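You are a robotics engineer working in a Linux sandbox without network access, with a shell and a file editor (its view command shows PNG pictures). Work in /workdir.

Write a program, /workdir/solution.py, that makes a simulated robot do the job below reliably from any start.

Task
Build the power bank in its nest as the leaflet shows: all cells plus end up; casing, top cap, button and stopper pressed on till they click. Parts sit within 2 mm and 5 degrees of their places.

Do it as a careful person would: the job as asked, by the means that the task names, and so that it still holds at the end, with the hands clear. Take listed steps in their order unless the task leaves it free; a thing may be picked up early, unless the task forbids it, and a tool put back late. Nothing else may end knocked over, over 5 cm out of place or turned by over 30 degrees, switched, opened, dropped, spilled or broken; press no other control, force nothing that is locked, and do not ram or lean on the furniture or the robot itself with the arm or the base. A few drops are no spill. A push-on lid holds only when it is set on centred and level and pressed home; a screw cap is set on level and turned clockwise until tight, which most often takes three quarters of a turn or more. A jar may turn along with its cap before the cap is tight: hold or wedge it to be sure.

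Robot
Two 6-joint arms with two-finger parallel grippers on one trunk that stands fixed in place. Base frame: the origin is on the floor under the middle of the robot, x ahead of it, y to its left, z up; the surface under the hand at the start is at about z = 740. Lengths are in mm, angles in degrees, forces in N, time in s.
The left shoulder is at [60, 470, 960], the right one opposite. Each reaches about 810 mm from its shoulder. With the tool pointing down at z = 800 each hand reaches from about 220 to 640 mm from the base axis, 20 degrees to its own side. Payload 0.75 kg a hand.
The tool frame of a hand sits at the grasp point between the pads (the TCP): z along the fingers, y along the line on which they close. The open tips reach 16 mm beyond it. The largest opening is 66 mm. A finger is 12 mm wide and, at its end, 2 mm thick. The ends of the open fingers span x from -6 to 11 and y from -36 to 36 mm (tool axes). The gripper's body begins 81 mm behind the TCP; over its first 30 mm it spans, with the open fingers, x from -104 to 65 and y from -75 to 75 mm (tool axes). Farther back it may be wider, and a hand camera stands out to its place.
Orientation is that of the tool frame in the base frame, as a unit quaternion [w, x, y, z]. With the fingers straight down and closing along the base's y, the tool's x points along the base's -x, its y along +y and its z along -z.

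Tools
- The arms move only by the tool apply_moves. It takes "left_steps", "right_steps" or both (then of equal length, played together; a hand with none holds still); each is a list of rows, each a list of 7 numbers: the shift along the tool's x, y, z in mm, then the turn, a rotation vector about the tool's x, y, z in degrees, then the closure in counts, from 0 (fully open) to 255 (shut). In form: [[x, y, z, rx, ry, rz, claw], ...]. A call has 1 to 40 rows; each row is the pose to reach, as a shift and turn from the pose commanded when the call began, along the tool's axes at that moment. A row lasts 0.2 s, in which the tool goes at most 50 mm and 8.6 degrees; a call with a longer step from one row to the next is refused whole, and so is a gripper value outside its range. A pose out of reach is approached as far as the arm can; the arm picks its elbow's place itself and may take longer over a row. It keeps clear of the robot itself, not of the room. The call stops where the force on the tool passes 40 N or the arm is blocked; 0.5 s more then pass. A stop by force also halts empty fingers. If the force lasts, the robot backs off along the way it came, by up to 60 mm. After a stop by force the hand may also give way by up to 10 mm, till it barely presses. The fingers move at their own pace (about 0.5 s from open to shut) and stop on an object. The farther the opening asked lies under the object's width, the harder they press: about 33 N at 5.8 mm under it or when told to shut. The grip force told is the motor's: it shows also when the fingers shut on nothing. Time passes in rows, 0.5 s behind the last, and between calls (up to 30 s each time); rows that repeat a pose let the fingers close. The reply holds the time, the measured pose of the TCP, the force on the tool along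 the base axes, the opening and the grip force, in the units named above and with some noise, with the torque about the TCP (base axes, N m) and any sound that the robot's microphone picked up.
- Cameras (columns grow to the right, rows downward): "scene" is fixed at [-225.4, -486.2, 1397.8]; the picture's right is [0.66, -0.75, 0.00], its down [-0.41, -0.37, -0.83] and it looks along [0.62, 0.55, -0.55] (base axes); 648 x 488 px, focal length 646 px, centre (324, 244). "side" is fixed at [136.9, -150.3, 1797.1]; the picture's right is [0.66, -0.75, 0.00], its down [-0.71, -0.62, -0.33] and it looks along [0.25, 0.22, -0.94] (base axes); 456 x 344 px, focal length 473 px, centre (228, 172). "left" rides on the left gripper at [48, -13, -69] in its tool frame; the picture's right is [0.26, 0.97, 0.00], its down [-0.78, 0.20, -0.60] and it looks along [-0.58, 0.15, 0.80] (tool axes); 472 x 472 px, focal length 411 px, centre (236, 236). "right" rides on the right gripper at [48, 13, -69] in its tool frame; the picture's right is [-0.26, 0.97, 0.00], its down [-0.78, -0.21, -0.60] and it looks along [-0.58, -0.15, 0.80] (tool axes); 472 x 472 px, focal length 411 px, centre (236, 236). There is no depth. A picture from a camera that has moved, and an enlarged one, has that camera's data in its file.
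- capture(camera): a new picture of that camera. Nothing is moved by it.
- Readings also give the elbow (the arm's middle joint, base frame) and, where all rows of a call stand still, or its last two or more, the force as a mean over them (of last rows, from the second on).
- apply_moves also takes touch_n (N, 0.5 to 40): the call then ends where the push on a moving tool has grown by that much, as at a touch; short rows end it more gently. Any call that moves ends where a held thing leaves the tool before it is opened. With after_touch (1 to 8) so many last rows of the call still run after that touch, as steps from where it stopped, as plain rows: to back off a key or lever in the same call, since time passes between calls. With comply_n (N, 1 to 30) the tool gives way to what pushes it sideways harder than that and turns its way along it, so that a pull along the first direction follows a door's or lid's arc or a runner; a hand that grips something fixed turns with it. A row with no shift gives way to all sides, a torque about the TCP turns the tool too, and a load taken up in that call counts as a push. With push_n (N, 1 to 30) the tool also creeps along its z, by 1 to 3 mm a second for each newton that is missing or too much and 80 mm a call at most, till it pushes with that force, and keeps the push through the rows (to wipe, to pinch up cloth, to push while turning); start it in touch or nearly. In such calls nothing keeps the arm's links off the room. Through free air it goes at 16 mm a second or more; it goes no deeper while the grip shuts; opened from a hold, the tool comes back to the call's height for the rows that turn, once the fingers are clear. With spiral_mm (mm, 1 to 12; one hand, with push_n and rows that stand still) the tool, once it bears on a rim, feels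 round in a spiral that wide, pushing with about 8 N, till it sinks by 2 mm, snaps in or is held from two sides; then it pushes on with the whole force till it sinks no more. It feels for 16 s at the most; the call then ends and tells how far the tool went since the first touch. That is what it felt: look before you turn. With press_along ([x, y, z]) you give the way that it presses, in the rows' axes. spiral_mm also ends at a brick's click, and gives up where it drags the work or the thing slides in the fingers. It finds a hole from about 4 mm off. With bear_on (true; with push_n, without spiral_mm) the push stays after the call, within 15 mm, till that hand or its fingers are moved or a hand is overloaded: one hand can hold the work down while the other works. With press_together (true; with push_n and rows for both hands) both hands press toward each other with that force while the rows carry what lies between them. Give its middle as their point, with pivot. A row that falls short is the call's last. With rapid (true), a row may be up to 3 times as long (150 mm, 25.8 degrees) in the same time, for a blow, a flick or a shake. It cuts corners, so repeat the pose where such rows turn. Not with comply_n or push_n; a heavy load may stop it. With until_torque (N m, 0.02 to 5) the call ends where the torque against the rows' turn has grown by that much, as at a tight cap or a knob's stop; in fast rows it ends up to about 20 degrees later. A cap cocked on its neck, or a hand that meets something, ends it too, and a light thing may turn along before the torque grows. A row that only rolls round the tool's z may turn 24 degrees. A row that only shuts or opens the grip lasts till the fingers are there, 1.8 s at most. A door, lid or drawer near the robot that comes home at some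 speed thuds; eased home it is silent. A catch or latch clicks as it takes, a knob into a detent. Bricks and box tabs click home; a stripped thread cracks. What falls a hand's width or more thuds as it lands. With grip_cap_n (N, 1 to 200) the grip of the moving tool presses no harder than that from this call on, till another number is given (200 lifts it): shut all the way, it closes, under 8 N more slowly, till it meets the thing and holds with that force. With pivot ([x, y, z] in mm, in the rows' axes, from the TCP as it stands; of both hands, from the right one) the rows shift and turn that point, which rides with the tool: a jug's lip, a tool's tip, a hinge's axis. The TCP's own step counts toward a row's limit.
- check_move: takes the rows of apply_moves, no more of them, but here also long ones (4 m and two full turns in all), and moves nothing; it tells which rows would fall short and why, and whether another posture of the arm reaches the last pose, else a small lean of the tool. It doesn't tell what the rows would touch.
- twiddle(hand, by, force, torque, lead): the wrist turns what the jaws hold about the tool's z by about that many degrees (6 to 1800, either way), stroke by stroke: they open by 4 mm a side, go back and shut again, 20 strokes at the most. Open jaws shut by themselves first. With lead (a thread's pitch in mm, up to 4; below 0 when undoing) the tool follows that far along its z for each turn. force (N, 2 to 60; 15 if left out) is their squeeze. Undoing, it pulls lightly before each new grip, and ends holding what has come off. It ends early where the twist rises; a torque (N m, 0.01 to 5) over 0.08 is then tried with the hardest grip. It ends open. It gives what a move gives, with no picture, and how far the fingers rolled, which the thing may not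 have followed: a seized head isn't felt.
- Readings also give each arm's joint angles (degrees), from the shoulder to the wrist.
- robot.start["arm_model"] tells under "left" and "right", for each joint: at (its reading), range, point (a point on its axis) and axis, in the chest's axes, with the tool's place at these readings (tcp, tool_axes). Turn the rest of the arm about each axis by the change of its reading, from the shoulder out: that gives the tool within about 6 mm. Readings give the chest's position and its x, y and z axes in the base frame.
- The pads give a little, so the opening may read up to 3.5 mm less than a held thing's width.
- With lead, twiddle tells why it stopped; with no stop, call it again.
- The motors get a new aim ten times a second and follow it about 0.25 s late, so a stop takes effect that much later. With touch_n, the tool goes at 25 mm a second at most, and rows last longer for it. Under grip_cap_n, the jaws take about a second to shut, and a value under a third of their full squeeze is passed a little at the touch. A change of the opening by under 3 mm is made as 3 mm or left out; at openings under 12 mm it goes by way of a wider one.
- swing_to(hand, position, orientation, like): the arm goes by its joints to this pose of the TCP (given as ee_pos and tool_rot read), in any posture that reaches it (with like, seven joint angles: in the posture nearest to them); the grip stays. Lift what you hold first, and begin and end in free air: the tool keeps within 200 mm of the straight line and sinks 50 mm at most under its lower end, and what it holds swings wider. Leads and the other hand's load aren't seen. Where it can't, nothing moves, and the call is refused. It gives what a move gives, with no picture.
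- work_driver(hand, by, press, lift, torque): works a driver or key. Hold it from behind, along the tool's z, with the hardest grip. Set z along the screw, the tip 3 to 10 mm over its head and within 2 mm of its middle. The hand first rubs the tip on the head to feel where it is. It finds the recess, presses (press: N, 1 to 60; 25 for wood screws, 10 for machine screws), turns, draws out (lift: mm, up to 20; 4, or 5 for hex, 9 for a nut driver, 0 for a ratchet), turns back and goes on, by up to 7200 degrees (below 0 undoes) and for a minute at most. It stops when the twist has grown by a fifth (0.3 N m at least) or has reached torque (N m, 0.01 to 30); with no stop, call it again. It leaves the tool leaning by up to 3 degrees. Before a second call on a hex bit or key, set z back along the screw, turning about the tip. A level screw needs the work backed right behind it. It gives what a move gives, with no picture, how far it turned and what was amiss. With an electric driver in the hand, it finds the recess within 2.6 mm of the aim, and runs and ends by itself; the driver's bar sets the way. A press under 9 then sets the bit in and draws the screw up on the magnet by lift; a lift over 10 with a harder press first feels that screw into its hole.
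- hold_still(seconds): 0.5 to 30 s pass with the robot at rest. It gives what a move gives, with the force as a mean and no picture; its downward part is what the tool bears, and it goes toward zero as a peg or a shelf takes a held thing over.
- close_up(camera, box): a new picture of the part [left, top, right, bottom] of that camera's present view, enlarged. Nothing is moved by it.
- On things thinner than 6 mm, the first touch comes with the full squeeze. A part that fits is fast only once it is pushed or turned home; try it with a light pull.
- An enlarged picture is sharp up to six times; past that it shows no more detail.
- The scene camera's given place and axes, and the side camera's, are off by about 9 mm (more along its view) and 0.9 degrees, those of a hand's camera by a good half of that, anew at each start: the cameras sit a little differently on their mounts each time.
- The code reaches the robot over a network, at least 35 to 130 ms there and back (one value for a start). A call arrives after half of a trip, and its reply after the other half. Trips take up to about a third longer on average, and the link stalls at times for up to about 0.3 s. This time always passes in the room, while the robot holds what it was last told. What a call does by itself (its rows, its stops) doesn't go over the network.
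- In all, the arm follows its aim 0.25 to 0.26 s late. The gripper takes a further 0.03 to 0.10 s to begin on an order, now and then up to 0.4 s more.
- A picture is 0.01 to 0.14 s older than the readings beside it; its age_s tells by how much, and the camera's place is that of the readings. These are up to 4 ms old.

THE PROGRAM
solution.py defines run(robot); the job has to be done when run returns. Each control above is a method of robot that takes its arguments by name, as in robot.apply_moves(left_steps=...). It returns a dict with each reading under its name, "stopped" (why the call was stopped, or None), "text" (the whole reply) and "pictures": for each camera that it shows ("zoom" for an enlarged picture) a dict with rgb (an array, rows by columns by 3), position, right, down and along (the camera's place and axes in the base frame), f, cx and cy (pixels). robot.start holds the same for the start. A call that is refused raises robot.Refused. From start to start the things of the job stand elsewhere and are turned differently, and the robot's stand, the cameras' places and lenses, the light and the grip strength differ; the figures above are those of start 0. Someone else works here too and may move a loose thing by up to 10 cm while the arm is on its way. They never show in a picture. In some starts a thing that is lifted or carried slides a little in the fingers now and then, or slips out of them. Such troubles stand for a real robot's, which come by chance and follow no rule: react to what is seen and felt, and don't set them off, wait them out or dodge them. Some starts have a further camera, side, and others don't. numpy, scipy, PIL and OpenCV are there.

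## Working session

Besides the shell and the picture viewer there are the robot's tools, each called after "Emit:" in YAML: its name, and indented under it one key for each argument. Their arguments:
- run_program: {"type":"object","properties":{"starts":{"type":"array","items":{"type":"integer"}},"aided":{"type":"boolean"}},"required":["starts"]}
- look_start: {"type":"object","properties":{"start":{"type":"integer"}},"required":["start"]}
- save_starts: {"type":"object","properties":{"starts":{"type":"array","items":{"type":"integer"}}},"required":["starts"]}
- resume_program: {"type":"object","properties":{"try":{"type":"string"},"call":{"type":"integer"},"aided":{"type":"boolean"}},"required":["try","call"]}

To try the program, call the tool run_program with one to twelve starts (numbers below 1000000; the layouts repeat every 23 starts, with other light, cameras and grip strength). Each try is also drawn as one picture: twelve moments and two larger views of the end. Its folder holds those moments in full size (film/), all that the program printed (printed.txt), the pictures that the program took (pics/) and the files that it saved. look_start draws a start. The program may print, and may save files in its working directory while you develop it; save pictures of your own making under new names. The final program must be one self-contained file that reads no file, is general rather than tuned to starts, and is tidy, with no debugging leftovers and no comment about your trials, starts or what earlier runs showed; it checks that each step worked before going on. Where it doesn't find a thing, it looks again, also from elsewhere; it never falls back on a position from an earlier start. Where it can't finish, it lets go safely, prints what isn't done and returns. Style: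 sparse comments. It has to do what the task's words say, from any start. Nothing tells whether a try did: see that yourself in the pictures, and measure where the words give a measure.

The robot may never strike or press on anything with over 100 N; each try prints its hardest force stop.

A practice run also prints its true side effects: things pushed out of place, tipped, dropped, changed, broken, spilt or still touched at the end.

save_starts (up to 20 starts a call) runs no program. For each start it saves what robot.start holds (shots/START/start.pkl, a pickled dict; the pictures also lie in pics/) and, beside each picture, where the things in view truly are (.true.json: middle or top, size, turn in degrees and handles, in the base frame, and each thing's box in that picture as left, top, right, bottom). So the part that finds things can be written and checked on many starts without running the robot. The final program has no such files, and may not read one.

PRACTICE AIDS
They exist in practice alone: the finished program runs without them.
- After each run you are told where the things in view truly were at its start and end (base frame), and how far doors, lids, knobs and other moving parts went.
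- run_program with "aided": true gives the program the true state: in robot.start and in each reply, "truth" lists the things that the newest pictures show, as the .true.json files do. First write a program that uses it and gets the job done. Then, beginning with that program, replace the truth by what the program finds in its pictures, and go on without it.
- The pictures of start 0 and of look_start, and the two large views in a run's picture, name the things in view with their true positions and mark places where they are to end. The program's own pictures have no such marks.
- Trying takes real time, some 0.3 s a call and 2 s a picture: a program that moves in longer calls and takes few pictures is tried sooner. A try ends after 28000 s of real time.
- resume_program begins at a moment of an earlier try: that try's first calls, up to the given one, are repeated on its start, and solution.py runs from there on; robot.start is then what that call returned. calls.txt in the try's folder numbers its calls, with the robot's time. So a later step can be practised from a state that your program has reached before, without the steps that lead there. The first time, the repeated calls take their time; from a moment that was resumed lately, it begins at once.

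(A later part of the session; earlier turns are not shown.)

```bash
cd /workdir; sed -n 520,1016p src/l_work.py
```

```text
def is_upset(thing):
    return thing.kind in FLAT and thing.T[2, 2] < 0.5


def squared(grasp, planned):
    """A part's pose in the tool frame, centred between the fingers and flat to them as the planned grasp has it."""
    pinch = apply(planned.T, TIP)
    R = turn_onto(grasp[:3, :3] @ planned.T[:3, 1], EY) @ grasp[:3, :3]
    return pose(apply(grasp, pinch) * (1, 0, 1) - R @ pinch, R)


def drags_of(thing, room):
    """The ways to drag a long part by one end over free ground: from where, to where, and how it then lies as it trails."""
    points = box_points(*zip(thing.mesh.lo, thing.mesh.hi), 15)
    sunk = min(room.over(room.tight, thing.T, points), 0)
    for end, heading in itertools.product((-1, 1), range(-100, 101, 20)):
        ahead = end * unit(thing.T[:3, 0] * (1, 1, 0))
        start = np.r_[(thing.middle() + 40 * ahead)[:2], box_of(*thing.body())[:, 2].max()]
        for distance in range(15, 91, 15):
            turn = heading - 2 * np.degrees(np.arctan(np.tan(np.radians(heading / 2)) * np.exp(-distance / 65)))
            stop = start + distance * about(2, heading) @ ahead
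            T = pose(stop, about(2, turn)) @ pose(-start) @ thing.T
            if room.over(room.tight, T, points) < max(sunk, -8) - 2:
                break
            yield start, stop, T


class Builder(Table):

    def __init__(self, robot):
        super().__init__(robot)
        self.leg, self.stale, self.clicks, self.vain_sights = None, True, 0, []
        self.cleared, self.raked = collections.Counter(), collections.Counter()

    def part(self, kind):
        return next(thing for thing in [self.nest] + self.built if thing.kind == kind)

    def seat(self, step):
        return self.part(step.base).T @ step.seat

    def steps_left(self):
        return [step for step in STEPS if all(thing.step is not step for thing in self.built)]

    def outlook(self, thing, without):
        """The step for a thing, its seat, and the heights of the stack and of all else when its turn has come."""
        steps, stack = self.steps_left(), list(self.built)
        own = [step for step in steps if step.kind == thing.kind]
        step = own[0 if own[0] is steps[0] else -1]
        for coming in steps[:steps.index(step) + 1]:
            stack.append(Thing(coming.kind, next(t for t in [self.nest] + stack if t.kind == coming.base).T @ coming.seat))
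        gone = {earlier.kind for earlier in steps[:steps.index(step)]} - {thing.kind}
        rest = self.heights([thing, *without, *self.built, *(t for t in self.loose if t.kind in gone)])
        return step, stack[-1].T, height_map([t.body() for t in stack[:-1]]), rest

    def route(self, thing, aside=False, later=False, without=(), held=None, avoid=(), spots=16):
        """The first leg of the best way for a thing to its seat, or None.

        aside: by way of a spot on the table, away from the points to avoid; later: as it would be when its turn has come;
        held: the leg that has it in hand.
        """
        step, seat, stack, rest = self.outlook(thing, without)
        then, grasps = np.maximum(stack, rest), list(grasps_of(thing.kind))
        now = then if later else self.heights([thing, *without])
        if held:
            T = inv(held.arm.grasp)
            grasps.append(Grasp(apply(T, TIP), T[:3, :3], 0, held.grasp.width, 0, held.grasp.last))
        slopes = (step.slope, -step.slope)[:1 + step.slope.any()]
        goal = Station([sloped(thing.kind, T, slope) for T in twins_of(thing.kind, seat) for slope in slopes])
        floor = np.maximum(stack if thing.kind == 'cell' else seat[2, 3] + step.rim - step.spare, rest).astype(np.float32)
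        rate_stations(self.arms, thing.kind, grasps, [goal], Room(then, floor))
        goal.cost[~np.tile([grasp.last for grasp in grasps], 2)] = np.inf
        # As a last resort the hand goes nearer to the tall furniture than it likes to.
        snug = np.where(now > self.fixed, now, np.maximum(cv2.erode(self.fixed, disc(5)), np.minimum(self.fixed, TABLE + 25)))
        sunk = np.clip(self.fixed[cell_of(thing.T[:3, 3])] - thing.T[2, 3], 0, 2) * (thing.kind in THIN)
        stops, lying = None, twins_of(thing.kind, shifted(thing.T, sunk * EZ))
        for skews, heights in ((SQUARE, now), (ASKEW, now), (ASKEW, snug))[:1 if held else 3]:
            start = Station(lying, skews=skews)
            rate_stations(self.arms, thing.kind, grasps, [start], Room(heights, now))
            if held:
                start.cost[:] = np.inf
                start.cost[(self.arms.index(held.arm) + 1) * len(grasps) - 1] = 0
            cost, legs = cheapest_route(start, [], goal, not aside)
            if cost > 6.5 and np.isfinite(start.cost).any():
                stops = self.stops(thing.kind, grasps, np.maximum(now, then), avoid, spots) if stops is None else stops
                cost, legs = cheapest_route(start, stops, goal, not aside)
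            if legs and (cost < 10 or held or skews is ASKEW):
                return Leg(thing, self.arms, grasps, legs, cost)

    def spots(self, heights, radius, near, avoid=(), most=8):
        """Free places on the table, away from the nest, for a thing of that radius that may be turned to fit in."""
        area = self.area & (norm(GRID_POINTS - self.nest.T[:2, 3]) > 35 + 0.75 * radius)
        for X in avoid:
            area &= norm(GRID_POINTS - X[:2]) > 50
        return free_spots(heights, area, radius + 12, near, most)

    def stops(self, kind, grasps, heights, avoid, most):
        radius = norm((SHAPES[kind].hi - SHAPES[kind].lo)[[0, 2]]) / 2 + 6
        near = self.nest.T[0, 3] - 130, self.nest.T[1, 3] / 2
        spots = self.spots(heights, radius, near, avoid, most // (1 + (kind in THIN)))
        if kind in THIN:
            # With one end over the edge of a mat, a thin plate is easy to take again.
            rims = (self.fixed > TABLE + 3) & (cv2.erode(self.fixed, disc(10)) < TABLE + 1)
            spots += free_spots(heights, self.area, 22, near, most, rims)
        stops = stations_at(kind, spots, heights)
        if stops:
            rate_stations(self.arms, kind, grasps, stops, Room(heights))
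        return stops

    def in_nest(self, thing):
        return np.all(np.abs(apply(inv(self.nest.T) @ thing.T, thing.mesh.skin)[:, :2]) < (60, 20), 1).any()

    def best_leg(self, things, aside):
        """The cheapest carry of one of the things, or else of a neighbour that is in their way."""
        for spots in (16, 40):
            legs = [leg for thing in things if (leg := self.route(thing, aside, spots=spots))]
            if legs:
                return min(legs, key=lambda leg: leg.cost)
        for thing in things:
            spacing = {other: min(norm(other.middle() - X) for X in (thing.middle(), self.nest.T[:3, 3]))
                       for other in self.loose if other is not thing and self.cleared[other.kind] < 2 * KINDS[other.kind].count}
            near = sorted(spacing, key=spacing.get)[:6]
            for blockers in [[other] for other in near] + [near]:
                freed = self.route(thing, aside, without=blockers)
                legs = [leg for other in (blockers if freed else ())
                        if (leg := self.route(other, aside=True, avoid=[thing.middle(), other.middle(), freed.end[:3, 3]]))]
                if legs:
                    leg = min(legs, key=lambda leg: leg.cost)
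                    self.cleared[leg.thing.kind] += 1
                    return leg

    def choose(self):
        """What to carry next: what lies in the nest, what the stack will put out of reach, or the part whose turn it is.

        None if a part had to be raked first.
        """
        kind = self.steps_left()[0].kind
        due, inside = [t for t in self.loose if t.kind == kind], [t for t in self.loose if self.in_nest(t)]
        if not due:
            raise Lost('no %s is in sight' % kind)
        if inside and (leg := self.best_leg(inside, len(inside) > 1 or inside[0] not in due)):
            return leg
        for thing in self.loose:
            if thing.kind != kind and not thing.can_wait:
                thing.can_wait, waiting = True, self.route(thing, later=True)
                if not waiting or waiting.cost > 8:
                    leg = self.route(thing, aside=True) if waiting else self.best_leg([thing], True)
                    if leg and (not waiting or leg.cost < waiting.cost - 0.5):
                        thing.can_wait = False
                        return None if self.rake(thing, leg) else leg
                    if self.rake(thing, waiting):
                        thing.can_wait = False
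                        return None
        leg = self.best_leg(due, False)
        if self.rake(due[0], leg):
            return None
        if not leg:
            self.lose(due[0])
        return leg

    def look_over(self, arm, thing, hold):
        """Takes the arm to where it sees the whole thing, near to where it will grip it."""
        room, X = self.room(), box_of(*thing.body())
        is_long = thing.mesh.hi[0] > 45
        shifts = itertools.product((45, 60, 30) if is_long else (0, 20, -15), (0, 20, -20) if is_long else (40, -40, 25, -25), (-55, -80))
        T = reachable(arm, shifted(thing.T @ hold @ pose(list(shifts)), 15 * EZ))
        for share in (0.85, 0.45):
            q = self.viewpoints(arm, T, X, room, share)
            if not len(q):
                q = self.viewpoints(arm, orbit(arm, thing.middle(), (140, 240), (0, 45)), X, room, share)
                q = q[np.argsort(np.abs(q - arm.joints(thing.T @ hold)).max(1))]
            if len(q):
                arm.opening = 66
                return self.travel(arm, q[0], room)
        self.travel(arm, arm.joints(T[0]), room)

    def fetch(self, leg):
        with shunning(leg.arm, leg.start @ leg.hold):
            self.pick(leg)

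    def pick(self, leg):
        """Takes the thing up, unless a close look shows that the plan no longer holds."""
        arm, rig, thing = leg.arm, self.rig, leg.thing
        thing.T = leg.start
        self.look_over(arm, thing, leg.hold)
        rig.anchor(arm)
        shots = [rig.shot(arm)]
        poses = [thing.T, thing.turned(HALF_TURN)][:1 + (thing.kind in ('board', 'top cap'))]
        cov = spread((2, 2, 1.2), 3 if thing.kind in SMALL else (1, 1, 2))
        fit = max((self.locate(thing, shots, cov, T) for T in poses), key=lambda fit: fit.score)
        room = self.room([thing])
        floats = thing.kind not in PLATES and room.over(room.wide, fit.T, thing.mesh.skin) > 8
        if floats or fit.score < LEAST_SCORE / (1 + self.misses(thing)):
            self.lose(thing)
        change, thing.T = gap(fit.T, thing.T), fit.T
        if self.check_poles(thing, shots) or norm(change[:3]) > 5 or norm(change[3:]) > 8:
            return
        near = reachable(arm, backed(thing.T @ leg.hold, 24))
        if norm(gap(near, arm.tool())[3:]) < 10:
            rig.line(arm, near, 18, wait=1)
        else:
            self.travel(arm, arm.joints(near), room)
        shots.append(rig.shot(arm))
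        again = self.refit(thing, shots[1:], spread(1, 1))
        if again.points > 60 and again.score < 0.4 * fit.score:
            self.lose(thing)
        thing.T = self.refit(thing, shots, spread(1, (0.5, 0.5, 1))).T
        self.grasp(leg)

    def grasp(self, leg):
        """Closes the fingers on a thing that they stand just over; a thin plate on the bare table is scraped up."""
        arm, rig, thing = leg.arm, self.rig, leg.thing
        goal = thing.T @ leg.hold
        scraped = thing.kind in THIN and (is_upset(thing) or apply(leg.grasp.T, FINGER_ENDS)[:, 2].min() > 0)
        rig.grip(arm, leg.opening)
        rig.line(arm, backed(goal, 1), 6)
        points = opened(TIPS, leg.opening) if thing.kind in THIN else TIP[None]
        rig.steer(arm, goal, points, (1.5, 1.0, 0.6), 8, levelled(goal, 0)[:3, :3])
        if scraped:
            rig.land(arm, TIP)
        taken = inv(arm.tool()) @ thing.T
        for _ in range(5):
            rig.grip(arm, 0, scraped, grip_cap_n=GRIPS.get(thing.kind, HARD_GRIP))
            if arm.squeeze > 2.5 and arm.width < leg.grasp.width + 1.5:
                break
        if not holds(arm, leg.grasp):
            rig.grip(arm, leg.opening)
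            self.withdraw(arm)
            arm.shunned.append(goal)
            self.lose(thing)
        self.loose.remove(thing)
        arm.load, arm.grasp, self.leg, thing.tried = thing, squared(taken, leg.grasp), leg, False

    def sight_load(self, arm, shots):
        """Sees how the load sits in the fingers."""
        thing = arm.load
        thing.T = arm.tool() @ arm.grasp
        cov = spread((1, 0.6, 1), (2 if thing.kind in THIN else 0.7, 1.5, 0.8), arm.tool()[:3, :3])
        fit = self.locate(thing, shots, cov, arm.tool() @ squared(arm.grasp, self.leg.grasp))
        if thing.kind in SMALL and fit.score < 0.35:
            fit = max(fit, self.locate(thing, shots, spread(1.2, 6)), key=lambda fit: fit.score)
        if thing.kind == 'cell' and len(shots) > 1 and fit.score < 0.55:
            top = apply(fit.T, 60 * EZ)
            tilted = [pose(top, rot(tilt * arm.tool()[:3, 1])) @ pose(-top) @ fit.T for tilt in (-9, -4.5, 4.5, 9)]
            fit = max([fit] + [self.refit(thing, shots, cov, T) for T in tilted], key=lambda fit: fit.score)
        if fit.points > 60 and fit.score < 0.17:
            self.leg.failures += 2
            raise Trouble('the %s is not seen in the hand' % thing.kind)
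        thing.T, arm.grasp = fit.T, inv(arm.tool()) @ fit.T

    def watch(self, worker, X):
        """Brings the other arm to where it sees the points X, best from the front; None if there is no such place."""
        arm, room, front = self.other(worker), self.room(), bearing(self.nest.T[:3, 1])
        low = Room(self.heights(), np.where(norm(GRID_POINTS - X.mean(0)[:2]) < 62, TABLE, self.heights()))
        for share, leeway, slants in ((0.85, 60, (42, 64)), (0.6, 100, (25, 64)), (0.4, 180, (15, 70))):
            T = np.r_[orbit(arm, X.mean(0), (210, 320 + leeway), slants, (front - leeway, front + leeway), 12000), arm.tool()[None]]
            q = self.viewpoints(arm, T, X, low, share)
            q = q[between_arms(arm, q, worker) > 55]
            sight = X.mean(0) - (arm.tool(q) @ arm.lens())[:, :3, 3]
            rays, hand = unit(sight[:, None] + X - X.mean(0)), apply(worker.tool(), HAND_BALLS[4:, :3]) - X[:, None]
            hidden = (norm(np.cross(rays[:, :, None], hand)) < 0.8 * HAND_BALLS[4:, 3]).any(-1).mean(-1)
            cost = (2 * hidden + norm(sight) / 150 + (np.degrees(np.arcsin(unit(sight * (1, 1, 0)) @ self.nest.T[:3, 0])) / 35) ** 2
                    + ((angle(sight, -EZ) - 54) / 14) ** 2 + np.minimum(np.abs(q - arm.q).max(1), 40) / 60 + strain(q) / 3
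                    + sum(np.maximum(25 - angle(sight, vain), 0) / 8 for vain in self.vain_sights))
            for best in q[np.argsort(cost)[:12]]:
                if np.abs(best - arm.q).max() < 0.01:
                    return arm
                try:
                    path = self.rig.course(arm, best, room)
                except Trouble:
                    continue
                if between_arms(arm, path, worker).min() > 30:
                    arm.opening = 66
                    self.rig.follow({arm: path}, wait=1)
                    return arm

    def fingertip(self, path, axes, room):
        """The best way to take the shut fingertips along a path: its cost, the arm, the first tool pose and the point that touches."""
        turns, options = np.array(list(itertools.product(range(0, 360, 15), range(-55, 56, 5))), float), []
        R = about(2, bearing(axes[:, 0]) + turns[:, 0]) @ DOWN @ about(1, turns[:, 1])
        points = TIP + 4.5 * np.outer(np.clip(-R[:, 2, 0] / 0.08, -1, 1), EX)
        T = pose(np.array(path)[:, None] - (R @ points[..., None])[..., 0], R)
        for arm in self.arms:
            cost = rate_tool(arm, T, np.zeros(T.shape[:2]), room)[0].max(0) + (turns[:, 1] / 25) ** 2 + np.abs(R[:, :, 1] @ axes[:, 0])
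            cost += np.nan_to_num(np.abs(arm.joints(T[0]) - arm.q).max(1)) / 100
            options.append((cost.min(), arm, T[0, cost.argmin()], points[cost.argmin()]))
        return min(options, key=lambda option: option[0])

    def hover(self, arm, T):
        arm.opening = 66
        self.travel(arm, arm.joints(reachable(arm, shifted(T, 18 * EZ))))
        self.rig.anchor(arm)

    def set_on(self, arm, T, point):
        """Shuts the fingers and lowers a point on them onto what lies under it at the tool pose T."""
        rig, q = self.rig, arm.joints(T)
        over = arm.tool(q + SHOULDER * 4.8 / arm.motion(q, point[None])[0, 2, 1])
        rig.grip(arm, 0, grip_cap_n=HARD_GRIP)
        rig.line(arm, over, 5)
        rig.steer(arm, over, point[None], (0.7, 0.7, 1), 6)
        rig.land(arm, point)

    def rake(self, thing, leg):
        """Drags a long part to a better place under a fingertip, unless the leg grips it well; tells whether it did."""
        low, high = np.sort(box_of(*thing.body())[:, 2])[[0, -1]] - TABLE
        if leg and not leg.askew or thing.mesh.hi[0] < 45 or self.raked[thing.kind] > 2 or low > 10 or high > 45 or self.in_nest(thing):
            return False
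        room = self.room([thing])
        drags = list(drags_of(thing, room))
        stations = [Station(twins_of(thing.kind, T), norm(end - start) / 80) for start, end, T in drags]
        if stations:
            rate_stations(self.arms, thing.kind, (turning_grasps if is_upset(thing) else grasps_of)(thing.kind), stations, room)
        for k in np.argsort([station.cost.min() for station in stations])[:25]:
            start, end, moved = drags[k]
            cost, arm, T, point = self.fingertip([start, (start + end) / 2, end], thing.T[:3, :3], room)
            if np.isfinite(cost + stations[k].cost.min()):
                self.raked[thing.kind] += 1
                self.drag(arm, T, point, end - start)
                thing.T = moved
                return True
        return False

    def drag(self, arm, T, point, way):
        self.hover(arm, T)
        self.set_on(arm, T, point)
        self.rig.dip(arm, point, 3.5)
        self.stale = True
        self.rig.line(arm, shifted(arm.tool(), way - 3.5 * EZ), 4, free=False)
        self.rig.line(arm, shifted(arm.tool(), 25 * EZ), 6, free=False)

    def set_upright(self, thing):
        """Tips a long part over if it lies on its side; one that lies upside down is stood on end so that it topples."""
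        heights, kind = self.heights([thing]), thing.kind
        if thing.T[2, 2] > -0.5:
            way = -18 * unit(thing.T[:3, 2] * (1, 1, 0))
            start = np.r_[thing.middle()[:2], box_of(*thing.body())[:, 2].max()] + way / 9
            cost, arm, T, point = self.fingertip([start, start + way], thing.T[:3, :3], Room(heights))
            if np.isfinite(cost):
                self.drag(arm, T, point, way)
                return self.loose.remove(thing)
        else:
            flat = [station.ways[0][0] for station in stations_at(kind, self.spots(heights, 58, thing.middle()[:2], most=12), heights)]
            ends = [Station([sloped(kind, T @ pose((36 * end, 0, 0)), (0, 72 * end, 0)) for end in (-1, 1) for T in twins_of(kind, P)],
                            max(380 - P[0, 3], 0) / 40) for P in flat]
            start, grasps = Station(twins_of(kind, thing.T), skews=ASKEW), turning_grasps(kind)
            rate_stations(self.arms, kind, grasps, [start, *ends], Room(heights))
            cost, legs = min((cheapest_route(start, [], end) for end in ends), key=lambda route: route[0], default=(0, []))
            if legs:
                return self.fetch(Leg(thing, self.arms, grasps, legs, cost))
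        if not self.rake(thing, None):
            self.lose(thing)

    def withdraw(self, arm):
        """Backs an empty hand out the way it came."""
        self.rig.line(arm, reachable(arm, backed(arm.tool(), 40)), 10, free=False)

    def rise(self, arm):
        """Lifts the hand and its load straight up till they are clear of everything under them."""
        room = self.room()
        need = np.clip(22 - room.over(room.tight, arm.tool(), hand_points(arm)), 0, 110)
        if need > 8:
            self.rig.line(arm, shifted(arm.tool(), max(need, 25) * EZ), 8, free=False)

    def let_go(self, arm, opening, push_on=False):
        """Opens the fingers, with or without a push, and backs away; the load is a loose thing again."""
        thing = arm.load
        thing.T = arm.tool() @ arm.grasp
        if not push_on:
            self.rig.grip(arm, arm.opening)
        arm.load = None
        self.loose.append(thing)
        self.rig.grip(arm, opening, push_on)
        self.withdraw(arm)

    def put_down(self, leg):
        """Sets the load on the table, to be taken again later or in another way."""
        arm, rig, thing = leg.arm, self.rig, leg.thing
        self.travel(arm, arm.joints(reachable(arm, shifted(leg.end, 25 * EZ) @ inv(arm.grasp))))
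        self.sight_load(arm, [rig.shot(arm)])
        rig.line(arm, shifted(leg.end, 4 * EZ) @ inv(arm.grasp), 8)
        rig.line(arm, shifted(leg.end, -1.5 * EZ) @ inv(arm.grasp), 2.5, free=False)
        self.let_go(arm, leg.release)
        thing.T = pose((*thing.T[:2, 3], leg.end[2, 3]), leg.end[:3, :3])
        thing.examined, thing.can_wait = thing.kind not in SMALL, True
        self.stale |= is_upset(thing)

    def abandon(self, arm):
        """Opens the hand just over a free spot, or else just over what is under it, whatever it may still hold."""
        heights, T = self.heights(), arm.tool()
        room, points = Room(heights), hand_points(arm)
        drop = apply(T, points)[:, 2].min() - T[2, 3]
        spots = self.spots(heights, 40, (T[:2, 3] + (350, 150 * arm.side)) / 2, most=16)
        lows = [pose(spot + (4 - drop) * EZ, about(2, yaw) @ T[:3, :3]) for yaw in (0, 30, -30, 70, -70) for spot in spots]
        for low in [low for low in lows if np.isfinite(strain(arm.joints(low))) and room.over(room.wide, low, points) > 2][:3]:
            with contextlib.suppress(Trouble):
                self.steady()
                self.travel(arm, arm.joints(reachable(arm, shifted(low, 25 * EZ))))
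                break
        with contextlib.suppress(Trouble):
            self.rig.line(arm, shifted(arm.tool(), (4 - room.over(room.tight, arm.tool(), points)) * EZ), 6, free=False)
        self.drop(arm)
        self.rig.grip(arm, min(arm.width + 20, 66))
        self.rise(arm)

    def drop(self, arm):
        """Notes that the load has left the hand and may lie any way up."""
        self.fallen.add(arm.load.kind)
        arm.load, self.stale = None, True

    def deliver(self, leg):
        """Takes the load to its seat or to the table; plans anew if it has slid in the fingers or did not go in."""
        arm, thing = leg.arm, leg.thing
        leg.failures += 1
        if arm.width > 0.25 and leg.failures < 6:
            self.rise(arm)
        if arm.width < 0.25:
            return self.drop(arm)
        if not holds(arm, leg.grasp) or leg.failures > 4:
            return self.abandon(arm)
        self.sight_load(arm, [self.rig.shot(arm)])
        slide = gap(inv(arm.grasp), leg.grasp.T)
        if leg.failures > 1 or self.stale or norm(slide[:3]) > 4 or norm(slide[3:]) > 6:
            due = thing.kind == self.steps_left()[0].kind and not any(map(self.in_nest, self.loose))
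            twisted = angle(arm.grasp[:3, :3] @ leg.grasp.T[:3, 1], EY) > 14 and not KINDS[thing.kind].is_round
            anew = self.route(thing, aside=not due or twisted or self.stale or leg.failures > 2, held=leg)
            if not anew:
                return self.abandon(arm)
            anew.failures, self.leg, leg = leg.failures, anew, anew
        with shunning(arm, leg.end @ inv(arm.grasp)):
            if leg.last:
                Fitting(self, self.steps_left()[0], leg).run()
            else:
                self.put_down(leg)

    def at_seat(self, thing):
        """Whether the part whose turn it is lies in or on its seat already."""
        step = self.steps_left()[0]
        if thing.kind != step.kind or thing.kind == 'casing' or thing.tried:
            return False
        off = min((gap(thing.T, T) for T in twins_of(thing.kind, self.seat(step))), key=lambda off: norm(off[3:]))
        return norm(off[:2]) < 3 and off[2] < step.gates[-1].height + 2 and norm(off[3:]) < 14

    def steady(self):
        """Gets an arm that was stopped into free air, where its commanded pose can be set again."""
        for arm in self.arms:
            if not arm.aim_known:
                self.rise(arm)
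                self.rig.anchor(arm)

    def advance(self):
        self.steady()
        unknown = [thing for thing in self.loose if not thing.examined]
        if any(arm.load for arm in self.arms):
            self.deliver(self.leg)
        elif self.stale:
            self.survey()
            self.stale = False
        elif unknown:
            self.examine(unknown[0])
        elif thing := next(filter(self.at_seat, self.loose), None):
            Seating(self, self.steps_left()[0], thing).run()
        elif thing := next(filter(is_upset, self.loose), None):
            self.set_upright(thing)
        elif leg := self.choose():
            self.fetch(leg)

    def build(self):
        setbacks = 0
        while self.steps_left() and self.rig.time < PATIENCE:
            try:
                self.advance()
            except Exception as trouble:
                self.stale |= type(trouble) is not Trouble
                setbacks += 1
                if setbacks > 30:
                    raise

    def finish(self):
        """Lets go of anything held and takes both hands clear."""
        for arm in sorted(self.arms, key=lambda arm: (not arm.load, -arm.tool()[2, 3])) * 2:
            with contextlib.suppress(Trouble):
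                self.steady()
                if arm.load:
                    self.abandon(arm)
                self.park(arm, self.room())


def run(robot):
    job = Builder(robot)
    for stage in (job.build, job.finish):
        try:
            stage()
        except Exception as trouble:
            print('Gave up:', trouble)
    for step in job.steps_left():
        print('Not done: the %s is not built in' % step.kind)
```

```bash
cd /workdir; cat src/k_job.py
```

```text
# ---------------------------------------------------------------- keeping track of the table

SURVEY = np.array([(250, 430, 0), (430, 430, 0), (440, 270, 0), (420, 100, -15), (250, 50, 0), (250, 240, 0)])
SURVEY_SHIFTS = [(0, 0, 0), (25, 40, 18), (-15, -20, -18), (10, 70, -10)]
LEAST_SCORE, GOOD_SCORE = 0.26, 0.5
STAND = 846.0  # the height of the robot's own stand, along the near edge of the maps


def orbit(arm, target, distances, slants, headings=(-180, 180), count=4000):
    """Random tool poses in which the camera looks at the target, from within those ranges."""
    rng = np.random.default_rng(count)
    distance, slant, heading, roll, u, v = (rng.uniform(*span, count) for span in (
        distances, slants, headings, (-180, 180), (-8, 8), (-20, 3)))
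    R = about(2, heading) @ about(1, 180 - slant)
    return pose(target - distance[:, None] * R[..., 2], R @ about(2, roll) @ about(0, v) @ about(1, u)) @ inv(arm.lens())


def box_of(mesh, T):
    return apply(T, list(itertools.product(*zip(mesh.lo, mesh.hi))))


def bearing(v):
    return np.degrees(np.arctan2(v[..., 1], v[..., 0]))


def unspun(kind, T, like):
    """T, for a round part turned about its axis to be most like the other pose."""
    return pose(T[:3, 3], turn_onto(like[:3, 2], T[:3, 2]) @ like[:3, :3]) if kind in KINDS and KINDS[kind].is_round else T


def same_place(a, b):
    return a.kind == b.kind and norm(a.middle() - b.middle()) < 8 and (
        a.kind in SMALL or norm(np.ptp(box_of(*a.body()), axis=0) - np.ptp(box_of(*b.body()), axis=0)) < 16)


def lacking(things):
    """How many parts of each kind there are besides these."""
    return collections.Counter({name: kind.count for name, kind in KINDS.items()}) - collections.Counter(t.kind for t in things)


class Table:
    """What is known of the things on the table, and the looking that keeps it so."""

    def __init__(self, robot):
        self.rig = Rig(robot)
        self.arms = self.rig.arms
        self.furniture, self.loose, self.built, self.missed = [], [], [], []
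        self.fixed = np.full(EXTENT, TABLE, np.float32)
        self.nest, self.sweeps, self.fallen = None, 0, set()

    def heights(self, without=()):
        return np.maximum(self.fixed, height_map([thing.body() for thing in self.loose + self.built if thing not in without]))

    def room(self, without=()):
        return Room(self.heights(without))

    def around(self, X, without=()):
        """Bodies near the point X that may hide others."""
        things = [thing for thing in self.loose + self.built + self.furniture if thing.kind in (*KINDS, 'nest', 'cell mat')]
        bodies = [thing.body() for thing in things if thing not in without and norm(thing.middle() - X) < 75 + max(thing.mesh.hi)]
        return bodies + [(arm.load.mesh, arm.tool() @ arm.grasp) for arm in self.arms if arm.load and arm.load not in without]

    def hiding(self, things, shots):
        hands = [body for arm in self.arms if any(shot.arm is not arm for shot in shots) for body in arm.fingers()]
        return self.around(things[0].middle(), things) + hands

    def other(self, arm):
        return self.arms[arm is self.arms[0]]

    def high(self, arm, x, y, yaw):
        return arm.joints(reachable(arm, pose((x, y * arm.side, 990), about(2, yaw * arm.side) @ DOWN)))

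    def park(self, arm, room):
        arm.opening = arm.opening if arm.load else 66
        home = self.high(arm, *SURVEY[0])
        if np.abs(arm.q - home).max() > 6:
            self.rig.follow({arm: self.rig.course(arm, home, room)})

    def travel(self, arm, q, room=None):
        """Takes the arm to the joint angles q, and first parks the other if that is in the way."""
        room, other = room or self.room(), self.other(arm)
        path = self.rig.course(arm, q, room)
        if between_arms(arm, path, other).min() < 90:
            self.park(other, room)
        self.rig.follow({arm: path}, wait=1)

    def sweep(self):
        """Pictures of the whole table from above; the arms take turns over its middle."""
        stops, shots = SURVEY + SURVEY_SHIFTS[self.sweeps % len(SURVEY_SHIFTS)], []
        self.sweeps += 1
        for k in range(len(stops)):
            goals = {arm: self.high(arm, *stops[(k + lag) % len(stops)]) for arm, lag in zip(self.arms, (0, len(stops) // 2))}
            for arm in self.arms * (k == 0):
                arm.opening = 66
                self.travel(arm, goals[arm])
            if k:
                self.rig.follow({arm: subdivided(arm.q, [q], 42) for arm, q in goals.items()}, wait=1)
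            shots += [self.rig.shot(arm) for arm in self.arms]
        return shots

    def viewpoints(self, arm, T, X, room, share=0.99):
        """Joint angles for those tool poses T that leave the hand room and give its camera a free view of the points X."""
        q = arm.joints(T)
        good = (strain(q) < 2) & (T[:, 0, 3] > 200) & (T[:, 2, 2] < -0.4)
        T, q = T[good], q[good]
        camera = T @ arm.lens()
        u = arm.camera.pixels(apply(inv(camera), X))
        at = np.clip(u.astype(int), 0, arm.camera.size - 1)
        shown = arm.camera.inside(u, 12) & (self.windows[arm][at[..., 1], at[..., 0]] > 0)
        line = X + np.linspace(0.12, 1, 16)[:, None, None, None] * (camera[:, None, :3, 3] - X)
        shown &= np.all(line[..., 2] > room.tight[cell_of(line)], 0)
        good = shown.mean(1) >= share
        if good.any():
            good[good] = room.over(room.wide, T[good], np.r_[opened(np.r_[FINGER_ENDS, FINGER_ROOTS], 66), HAND_BODY]) > 20
        return q[good]

    def calibrate(self, shots):
        """Finds the nest and learns each arm's errors from looking at it from several sides."""
        fits = [(shot, fit) for shot in shots if (fit := sight_nest(shot))]
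        if not fits:
            raise Trouble('the nest is not in sight')
        nest = Thing('nest', levelled(max(fits, key=lambda f: f[1].score)[1].T, TABLE + 10))
        sightings = [Sighting(shot, nest, fit) for shot, fit in fits if norm(gap(fit.T, nest.T)[:2]) < 70]
        anchor = {nest: (nest.T, spread((100, 100, 0.2), (0.05, 0.05, 20)))}
        calibrate(self.arms, sightings, anchor)
        for shot in shots:
            shot.place()
        backdrop = [(thing.mesh, shifted(thing.T, -20 * EX)) for thing in find_furniture(Evidence(shots, nest))]
        self.fixed = height_map(backdrop, TABLE + 95)
        room = Room(self.fixed, height_map(backdrop))
        for arm in self.arms:
            q = self.viewpoints(arm, orbit(arm, nest.T[:3, 3], (200, 330), (0, 50), count=9000), box_of(*nest.body()), room, 0.7)
            seen = 0
            for _ in range(9):
                if seen == 5 or not len(q):
                    break
                J = arm.sway(q, np.tile(nest.T[:3, 3], (len(q), 1))) / np.sqrt(np.diag(MODEL_ERROR))[:, None]
                gain = np.linalg.slogdet(J @ arm.doubt @ np.swapaxes(J, 1, 2) + np.eye(6))[1]
                best = q[np.argmax(gain - np.abs(q - arm.q).max(1) / 150)]
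                q = q[np.abs(q - best).max(1) > 20]
                self.travel(arm, best, room)
                shots.append(self.rig.shot(arm))
                fit = sight_nest(shots[-1], nest)
                if fit:
                    sightings.append(Sighting(shots[-1], nest, fit))
                    calibrate(self.arms, sightings, anchor)
                    seen += sightings[-1].misfit < 40
            if seen < 3:
                raise Trouble('the nest could not be seen well enough')
        for shot in shots:
            shot.place()
        return nest

    def survey(self):
        """Looks the table over; the first time this also calibrates the arms and finds the furniture."""
        missing = self.audit() if self.built else []
        shots, first = self.sweep(), not self.nest
        if first:
            self.windows = {shot.arm: 1 - shot.cover(shot.fingers(), margin=4) for shot in shots[:2]}
            nest = self.calibrate(shots)
            evidence = Evidence(shots, nest)
            evidence.furniture = self.furniture = [nest] + find_furniture(evidence)
            self.nest, self.area = nest, work_area(evidence)
            self.fixed = height_map([thing.body() for thing in self.furniture])
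            self.fixed[0] = STAND
        self.take_stock(shots, missing)
        for thing in self.loose:
            if first and thing.kind in PLATES and abs(thing.T[2, 3] - TABLE - 13) < 3:
                thing.T = levelled(thing.T, TABLE + 13)
                self.fixed = np.maximum(self.fixed, height_map([(SHAPES['riser'], thing.T)]))

    def take_stock(self, shots, missing):
        """Finds all parts that are not built in yet; one that is missing from the stack is struck off if it turns up elsewhere."""
        present = [thing for thing in self.built if thing not in missing]
        wanted, evidence = lacking(present), Evidence(shots, self.nest, self.furniture, present)
        ground, plates = np.minimum(self.fixed, TABLE + 6), [name for name in wanted if name in PLATES]
        found = find_parts(evidence, wanted, self.area, ground, 0, self.fallen) + find_parts(evidence, plates, self.area, ground, 7)
        if present:
            stack = height_map([thing.body() for thing in present])
            found += find_parts(evidence, wanted, cv2.dilate(stack, disc(8)) > TABLE, np.full(EXTENT, stack.max()))
        for thing in self.loose:
            fit = self.refit(thing, best_shots(shots, *thing.body(), 4), spread(1.5, 1))
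            found.append((0.14 if fit.points < 30 else 0.9 * fit.score * (fit.score > 0.35), thing))
        found = [(worth * 0.6 ** self.misses(thing), thing) for worth, thing in found]
        strays = [thing for thing in choose_parts(found, wanted, present) if all(
            norm(thing.middle() - other.middle()) > 4 for other in missing)]
        for thing in missing:
            surplus = sum(stray.kind == thing.kind for stray in strays) > lacking(self.built)[thing.kind]
            if surplus and all(other.step.base != thing.kind for other in self.built):
                self.built.remove(thing)
        self.loose = [next((old for old in self.loose if same_place(old, thing)), thing)
                      for thing in choose_parts(found, lacking(self.built), self.built)]

    def misses(self, thing):
        """How often this thing was looked for here in vain."""
        return sum(same_place(thing, missed) for missed in self.missed)

    def lose(self, thing):
        self.loose.remove(thing)
        self.missed.append(thing)
        raise Lost('the %s is not where it was' % thing.kind)

    def refit(self, thing, shots, cov, T=None):
        T = thing.T if T is None else T
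        fit = fit_part(shots, thing.mesh, T, cov, self.hiding([thing], shots))
        fit.T = unspun(thing.kind, fit.T, T)
        return fit

    def locate(self, thing, shots, cov, T=None):
        """A refit that also copes with the thing being much farther off than expected."""
        near, far = (self.refit(thing, shots, cov * k, T) for k in (1, 12))
        if max(near.score, far.score) < GOOD_SCORE + 0.15 and thing.mesh.hi[0] > 45 and thing in self.loose:
            slid = [self.refit(thing, shots, cov * 6, near.T @ pose((x, 0, 0))) for x in (-45, -30, -15, 15, 30, 45)]
            far = max([far] + [fit for fit in slid if fit.score > GOOD_SCORE], key=lambda fit: fit.score)
        return self.refit(thing, shots, cov, far.T) if far.score > near.score + 0.07 else near

    def close_look(self, X, slants, heading=None, unlike=(), distances=(145, 230)):
        """An enlarged shot of the points X, looking along that heading or unlike those shots; None if there is no view."""
        heights, target, options = self.heights(), X.mean(0), []
        room = Room(heights, np.where(norm(GRID_POINTS - target[:2]) < norm(X - target).max() + 3, TABLE, heights))
        headings = (-180, 180) if heading is None else (heading - 40, heading + 40)
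        for arm in self.arms:
            q = self.viewpoints(arm, orbit(arm, target, distances, slants, headings), X, room, 0.85)
            sight = target - (arm.tool(q) @ arm.lens())[:, :3, 3]
            cost = norm(sight) / 100 + strain(q) / 2 + np.abs(q - arm.q).max(1) / 80
            for shot in unlike:
                cost += np.maximum(60 - angle(sight, target - shot.T[:3, 3]), 0) / 10
            options += [(cost.min(), arm, q[cost.argmin()])] if len(q) else []
        if options:
            _, arm, q = min(options, key=lambda option: option[0])
            arm.opening = 66
            self.travel(arm, q)
            return self.rig.shot(arm, target + 1.35 * (X - target))

    def examine(self, thing):
        """Finds out from near which way up and round a part lies, where the survey cannot tell."""
        if thing.kind in SMALL:
            self.examine_small(thing)
        elif thing.kind == 'casing':
            self.examine_casing(thing)
        elif thing.kind == 'cell' and abs(thing.T[2, 2]) < 0.95:
            self.examine_cell(thing)
        elif thing.kind == 'cell':
            thing.T, thing.polarity = max((thing.T, thing.turned(OVER)), key=lambda T: T[2, 2]), 1.2
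        elif thing.kind in self.fallen:
            self.examine_fallen(thing)
        thing.examined = True

    def examine_small(self, thing):
        X, shots = thing.middle() + 9 * np.array(list(itertools.product((-1, 1), (-1, 1), (-0.4, 1)))), []
        for _ in range(2):
            shots.append(self.close_look(X, (38, 60), unlike=shots) or self.close_look(X, (0, 38), unlike=shots))
            if not shots[-1]:
                raise Trouble('the %s cannot be looked at' % thing.kind)
        colour, others = KINDS[thing.kind].colour, self.hiding([thing], shots)
        alike = [t.body() for t in self.loose + self.built if t is not thing and KINDS[t.kind].colour == colour]
        worth, T = posed_small(thing, [Portrait(shot, thing, others, shot.cover([self.nest.body()], colour, 6) | shot.cover(alike, margin=12))
                                       for shot in shots])
        if worth < 0.2 / (1 + self.misses(thing)):
            self.lose(thing)
        thing.T = T

    def examine_fallen(self, thing):
        shots, fits, room = [], [], self.room([thing])
        for _ in range(2):
            shots += filter(None, [self.close_look(box_of(*thing.body()), (20, 52), unlike=shots, distances=(190, 290))])
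        for roll, spin in itertools.product(range(0, 360, 180 if thing.kind in THIN else 90), (0, 180)):
            T = thing.turned(about(0, roll) @ about(2, spin))
            if shots and (not spin or len(KINDS[thing.kind].twins) == 1) and (thing.kind != 'black holder' or T[2, 2] > -0.5):
                T = shifted(T, -np.clip(room.over(room.tight, T, thing.mesh.skin), -5, 9) * EZ)
                fit = self.refit(thing, shots, spread((3, 3, 2), (6, 3, 3), thing.T[:3, :3]), T)
                fits.append((fit.score * (1 if fit.T[2, 2] > 0.5 else 0.77), fit.T))
        thing.T = max(fits, key=lambda pair: pair[0], default=(0, thing.T))[1]

    def examine_casing(self, thing):
        poses = [thing.turned(twin) for twin in KINDS['casing'].twins]
        thing.T = max(poses, key=lambda T: T[0, 1] - 2 * T[2, 1] + T[2, 2])
        X = apply(thing.T, [(x, -14.2, z) for x in (-40, 40) for z in (15, 67)])
        shot = self.close_look(X, (0, 35)) if thing.T[2, 1] < -0.5 else self.close_look(X, (35, 62), bearing(thing.T[:3, 1]))
        if shot:
            thing.T = self.refit(thing, [shot], spread((3, 3, 1), (1, 1, 2))).T
            if label_ink(shot, thing.turned(about(1, 180))) > 1.2 * label_ink(shot, thing.T):
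                thing.T = thing.turned(about(1, 180))

    def examine_cell(self, thing):
        for T in sorted((thing.T, thing.turned(OVER)), key=lambda T: -T[2, 2]) * 2:
            shot = self.close_look(apply(T, circle(20, 66, n=8) + 3 * EZ), (35, 62), bearing(-T[:3, 2]))
            if shot:
                thing.T = self.refit(thing, [shot], spread(2, 2)).T
                self.check_poles(thing, [shot])
            if thing.polarity > 1.2:
                return

    def check_poles(self, thing, shots):
        """Turns a cell's pose end for end if the shots, with all seen before, say so; tells whether it did."""
        if thing.kind == 'cell' and thing.polarity < 3:
            thing.polarity += plus_sign(shots, thing, self.hiding([thing], shots))
        swapped = thing.polarity < 0
        if swapped:
            thing.T, thing.polarity = thing.turned(about(1, 180)), -thing.polarity
        return swapped

    def audit(self):
        """The parts last built in that are not to be seen in their places."""
        X, shots, missing = np.concatenate([box_of(*thing.body()) for thing in self.built]), [], []
        front = bearing(self.nest.T[:3, 1])
        for heading in (front - 35, front + 35):
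            shots += filter(None, [self.close_look(X, (25, 55), heading, distances=(220, 340))])
        for thing in self.built[::-1]:
            fit = self.refit(thing, shots, spread((2, 2, 1), (1, 1, 1.5)))
            if fit.points > 150 and fit.score < 0.2:
                missing.append(thing)
            elif thing.kind != 'cell':
                break
        return missing
```

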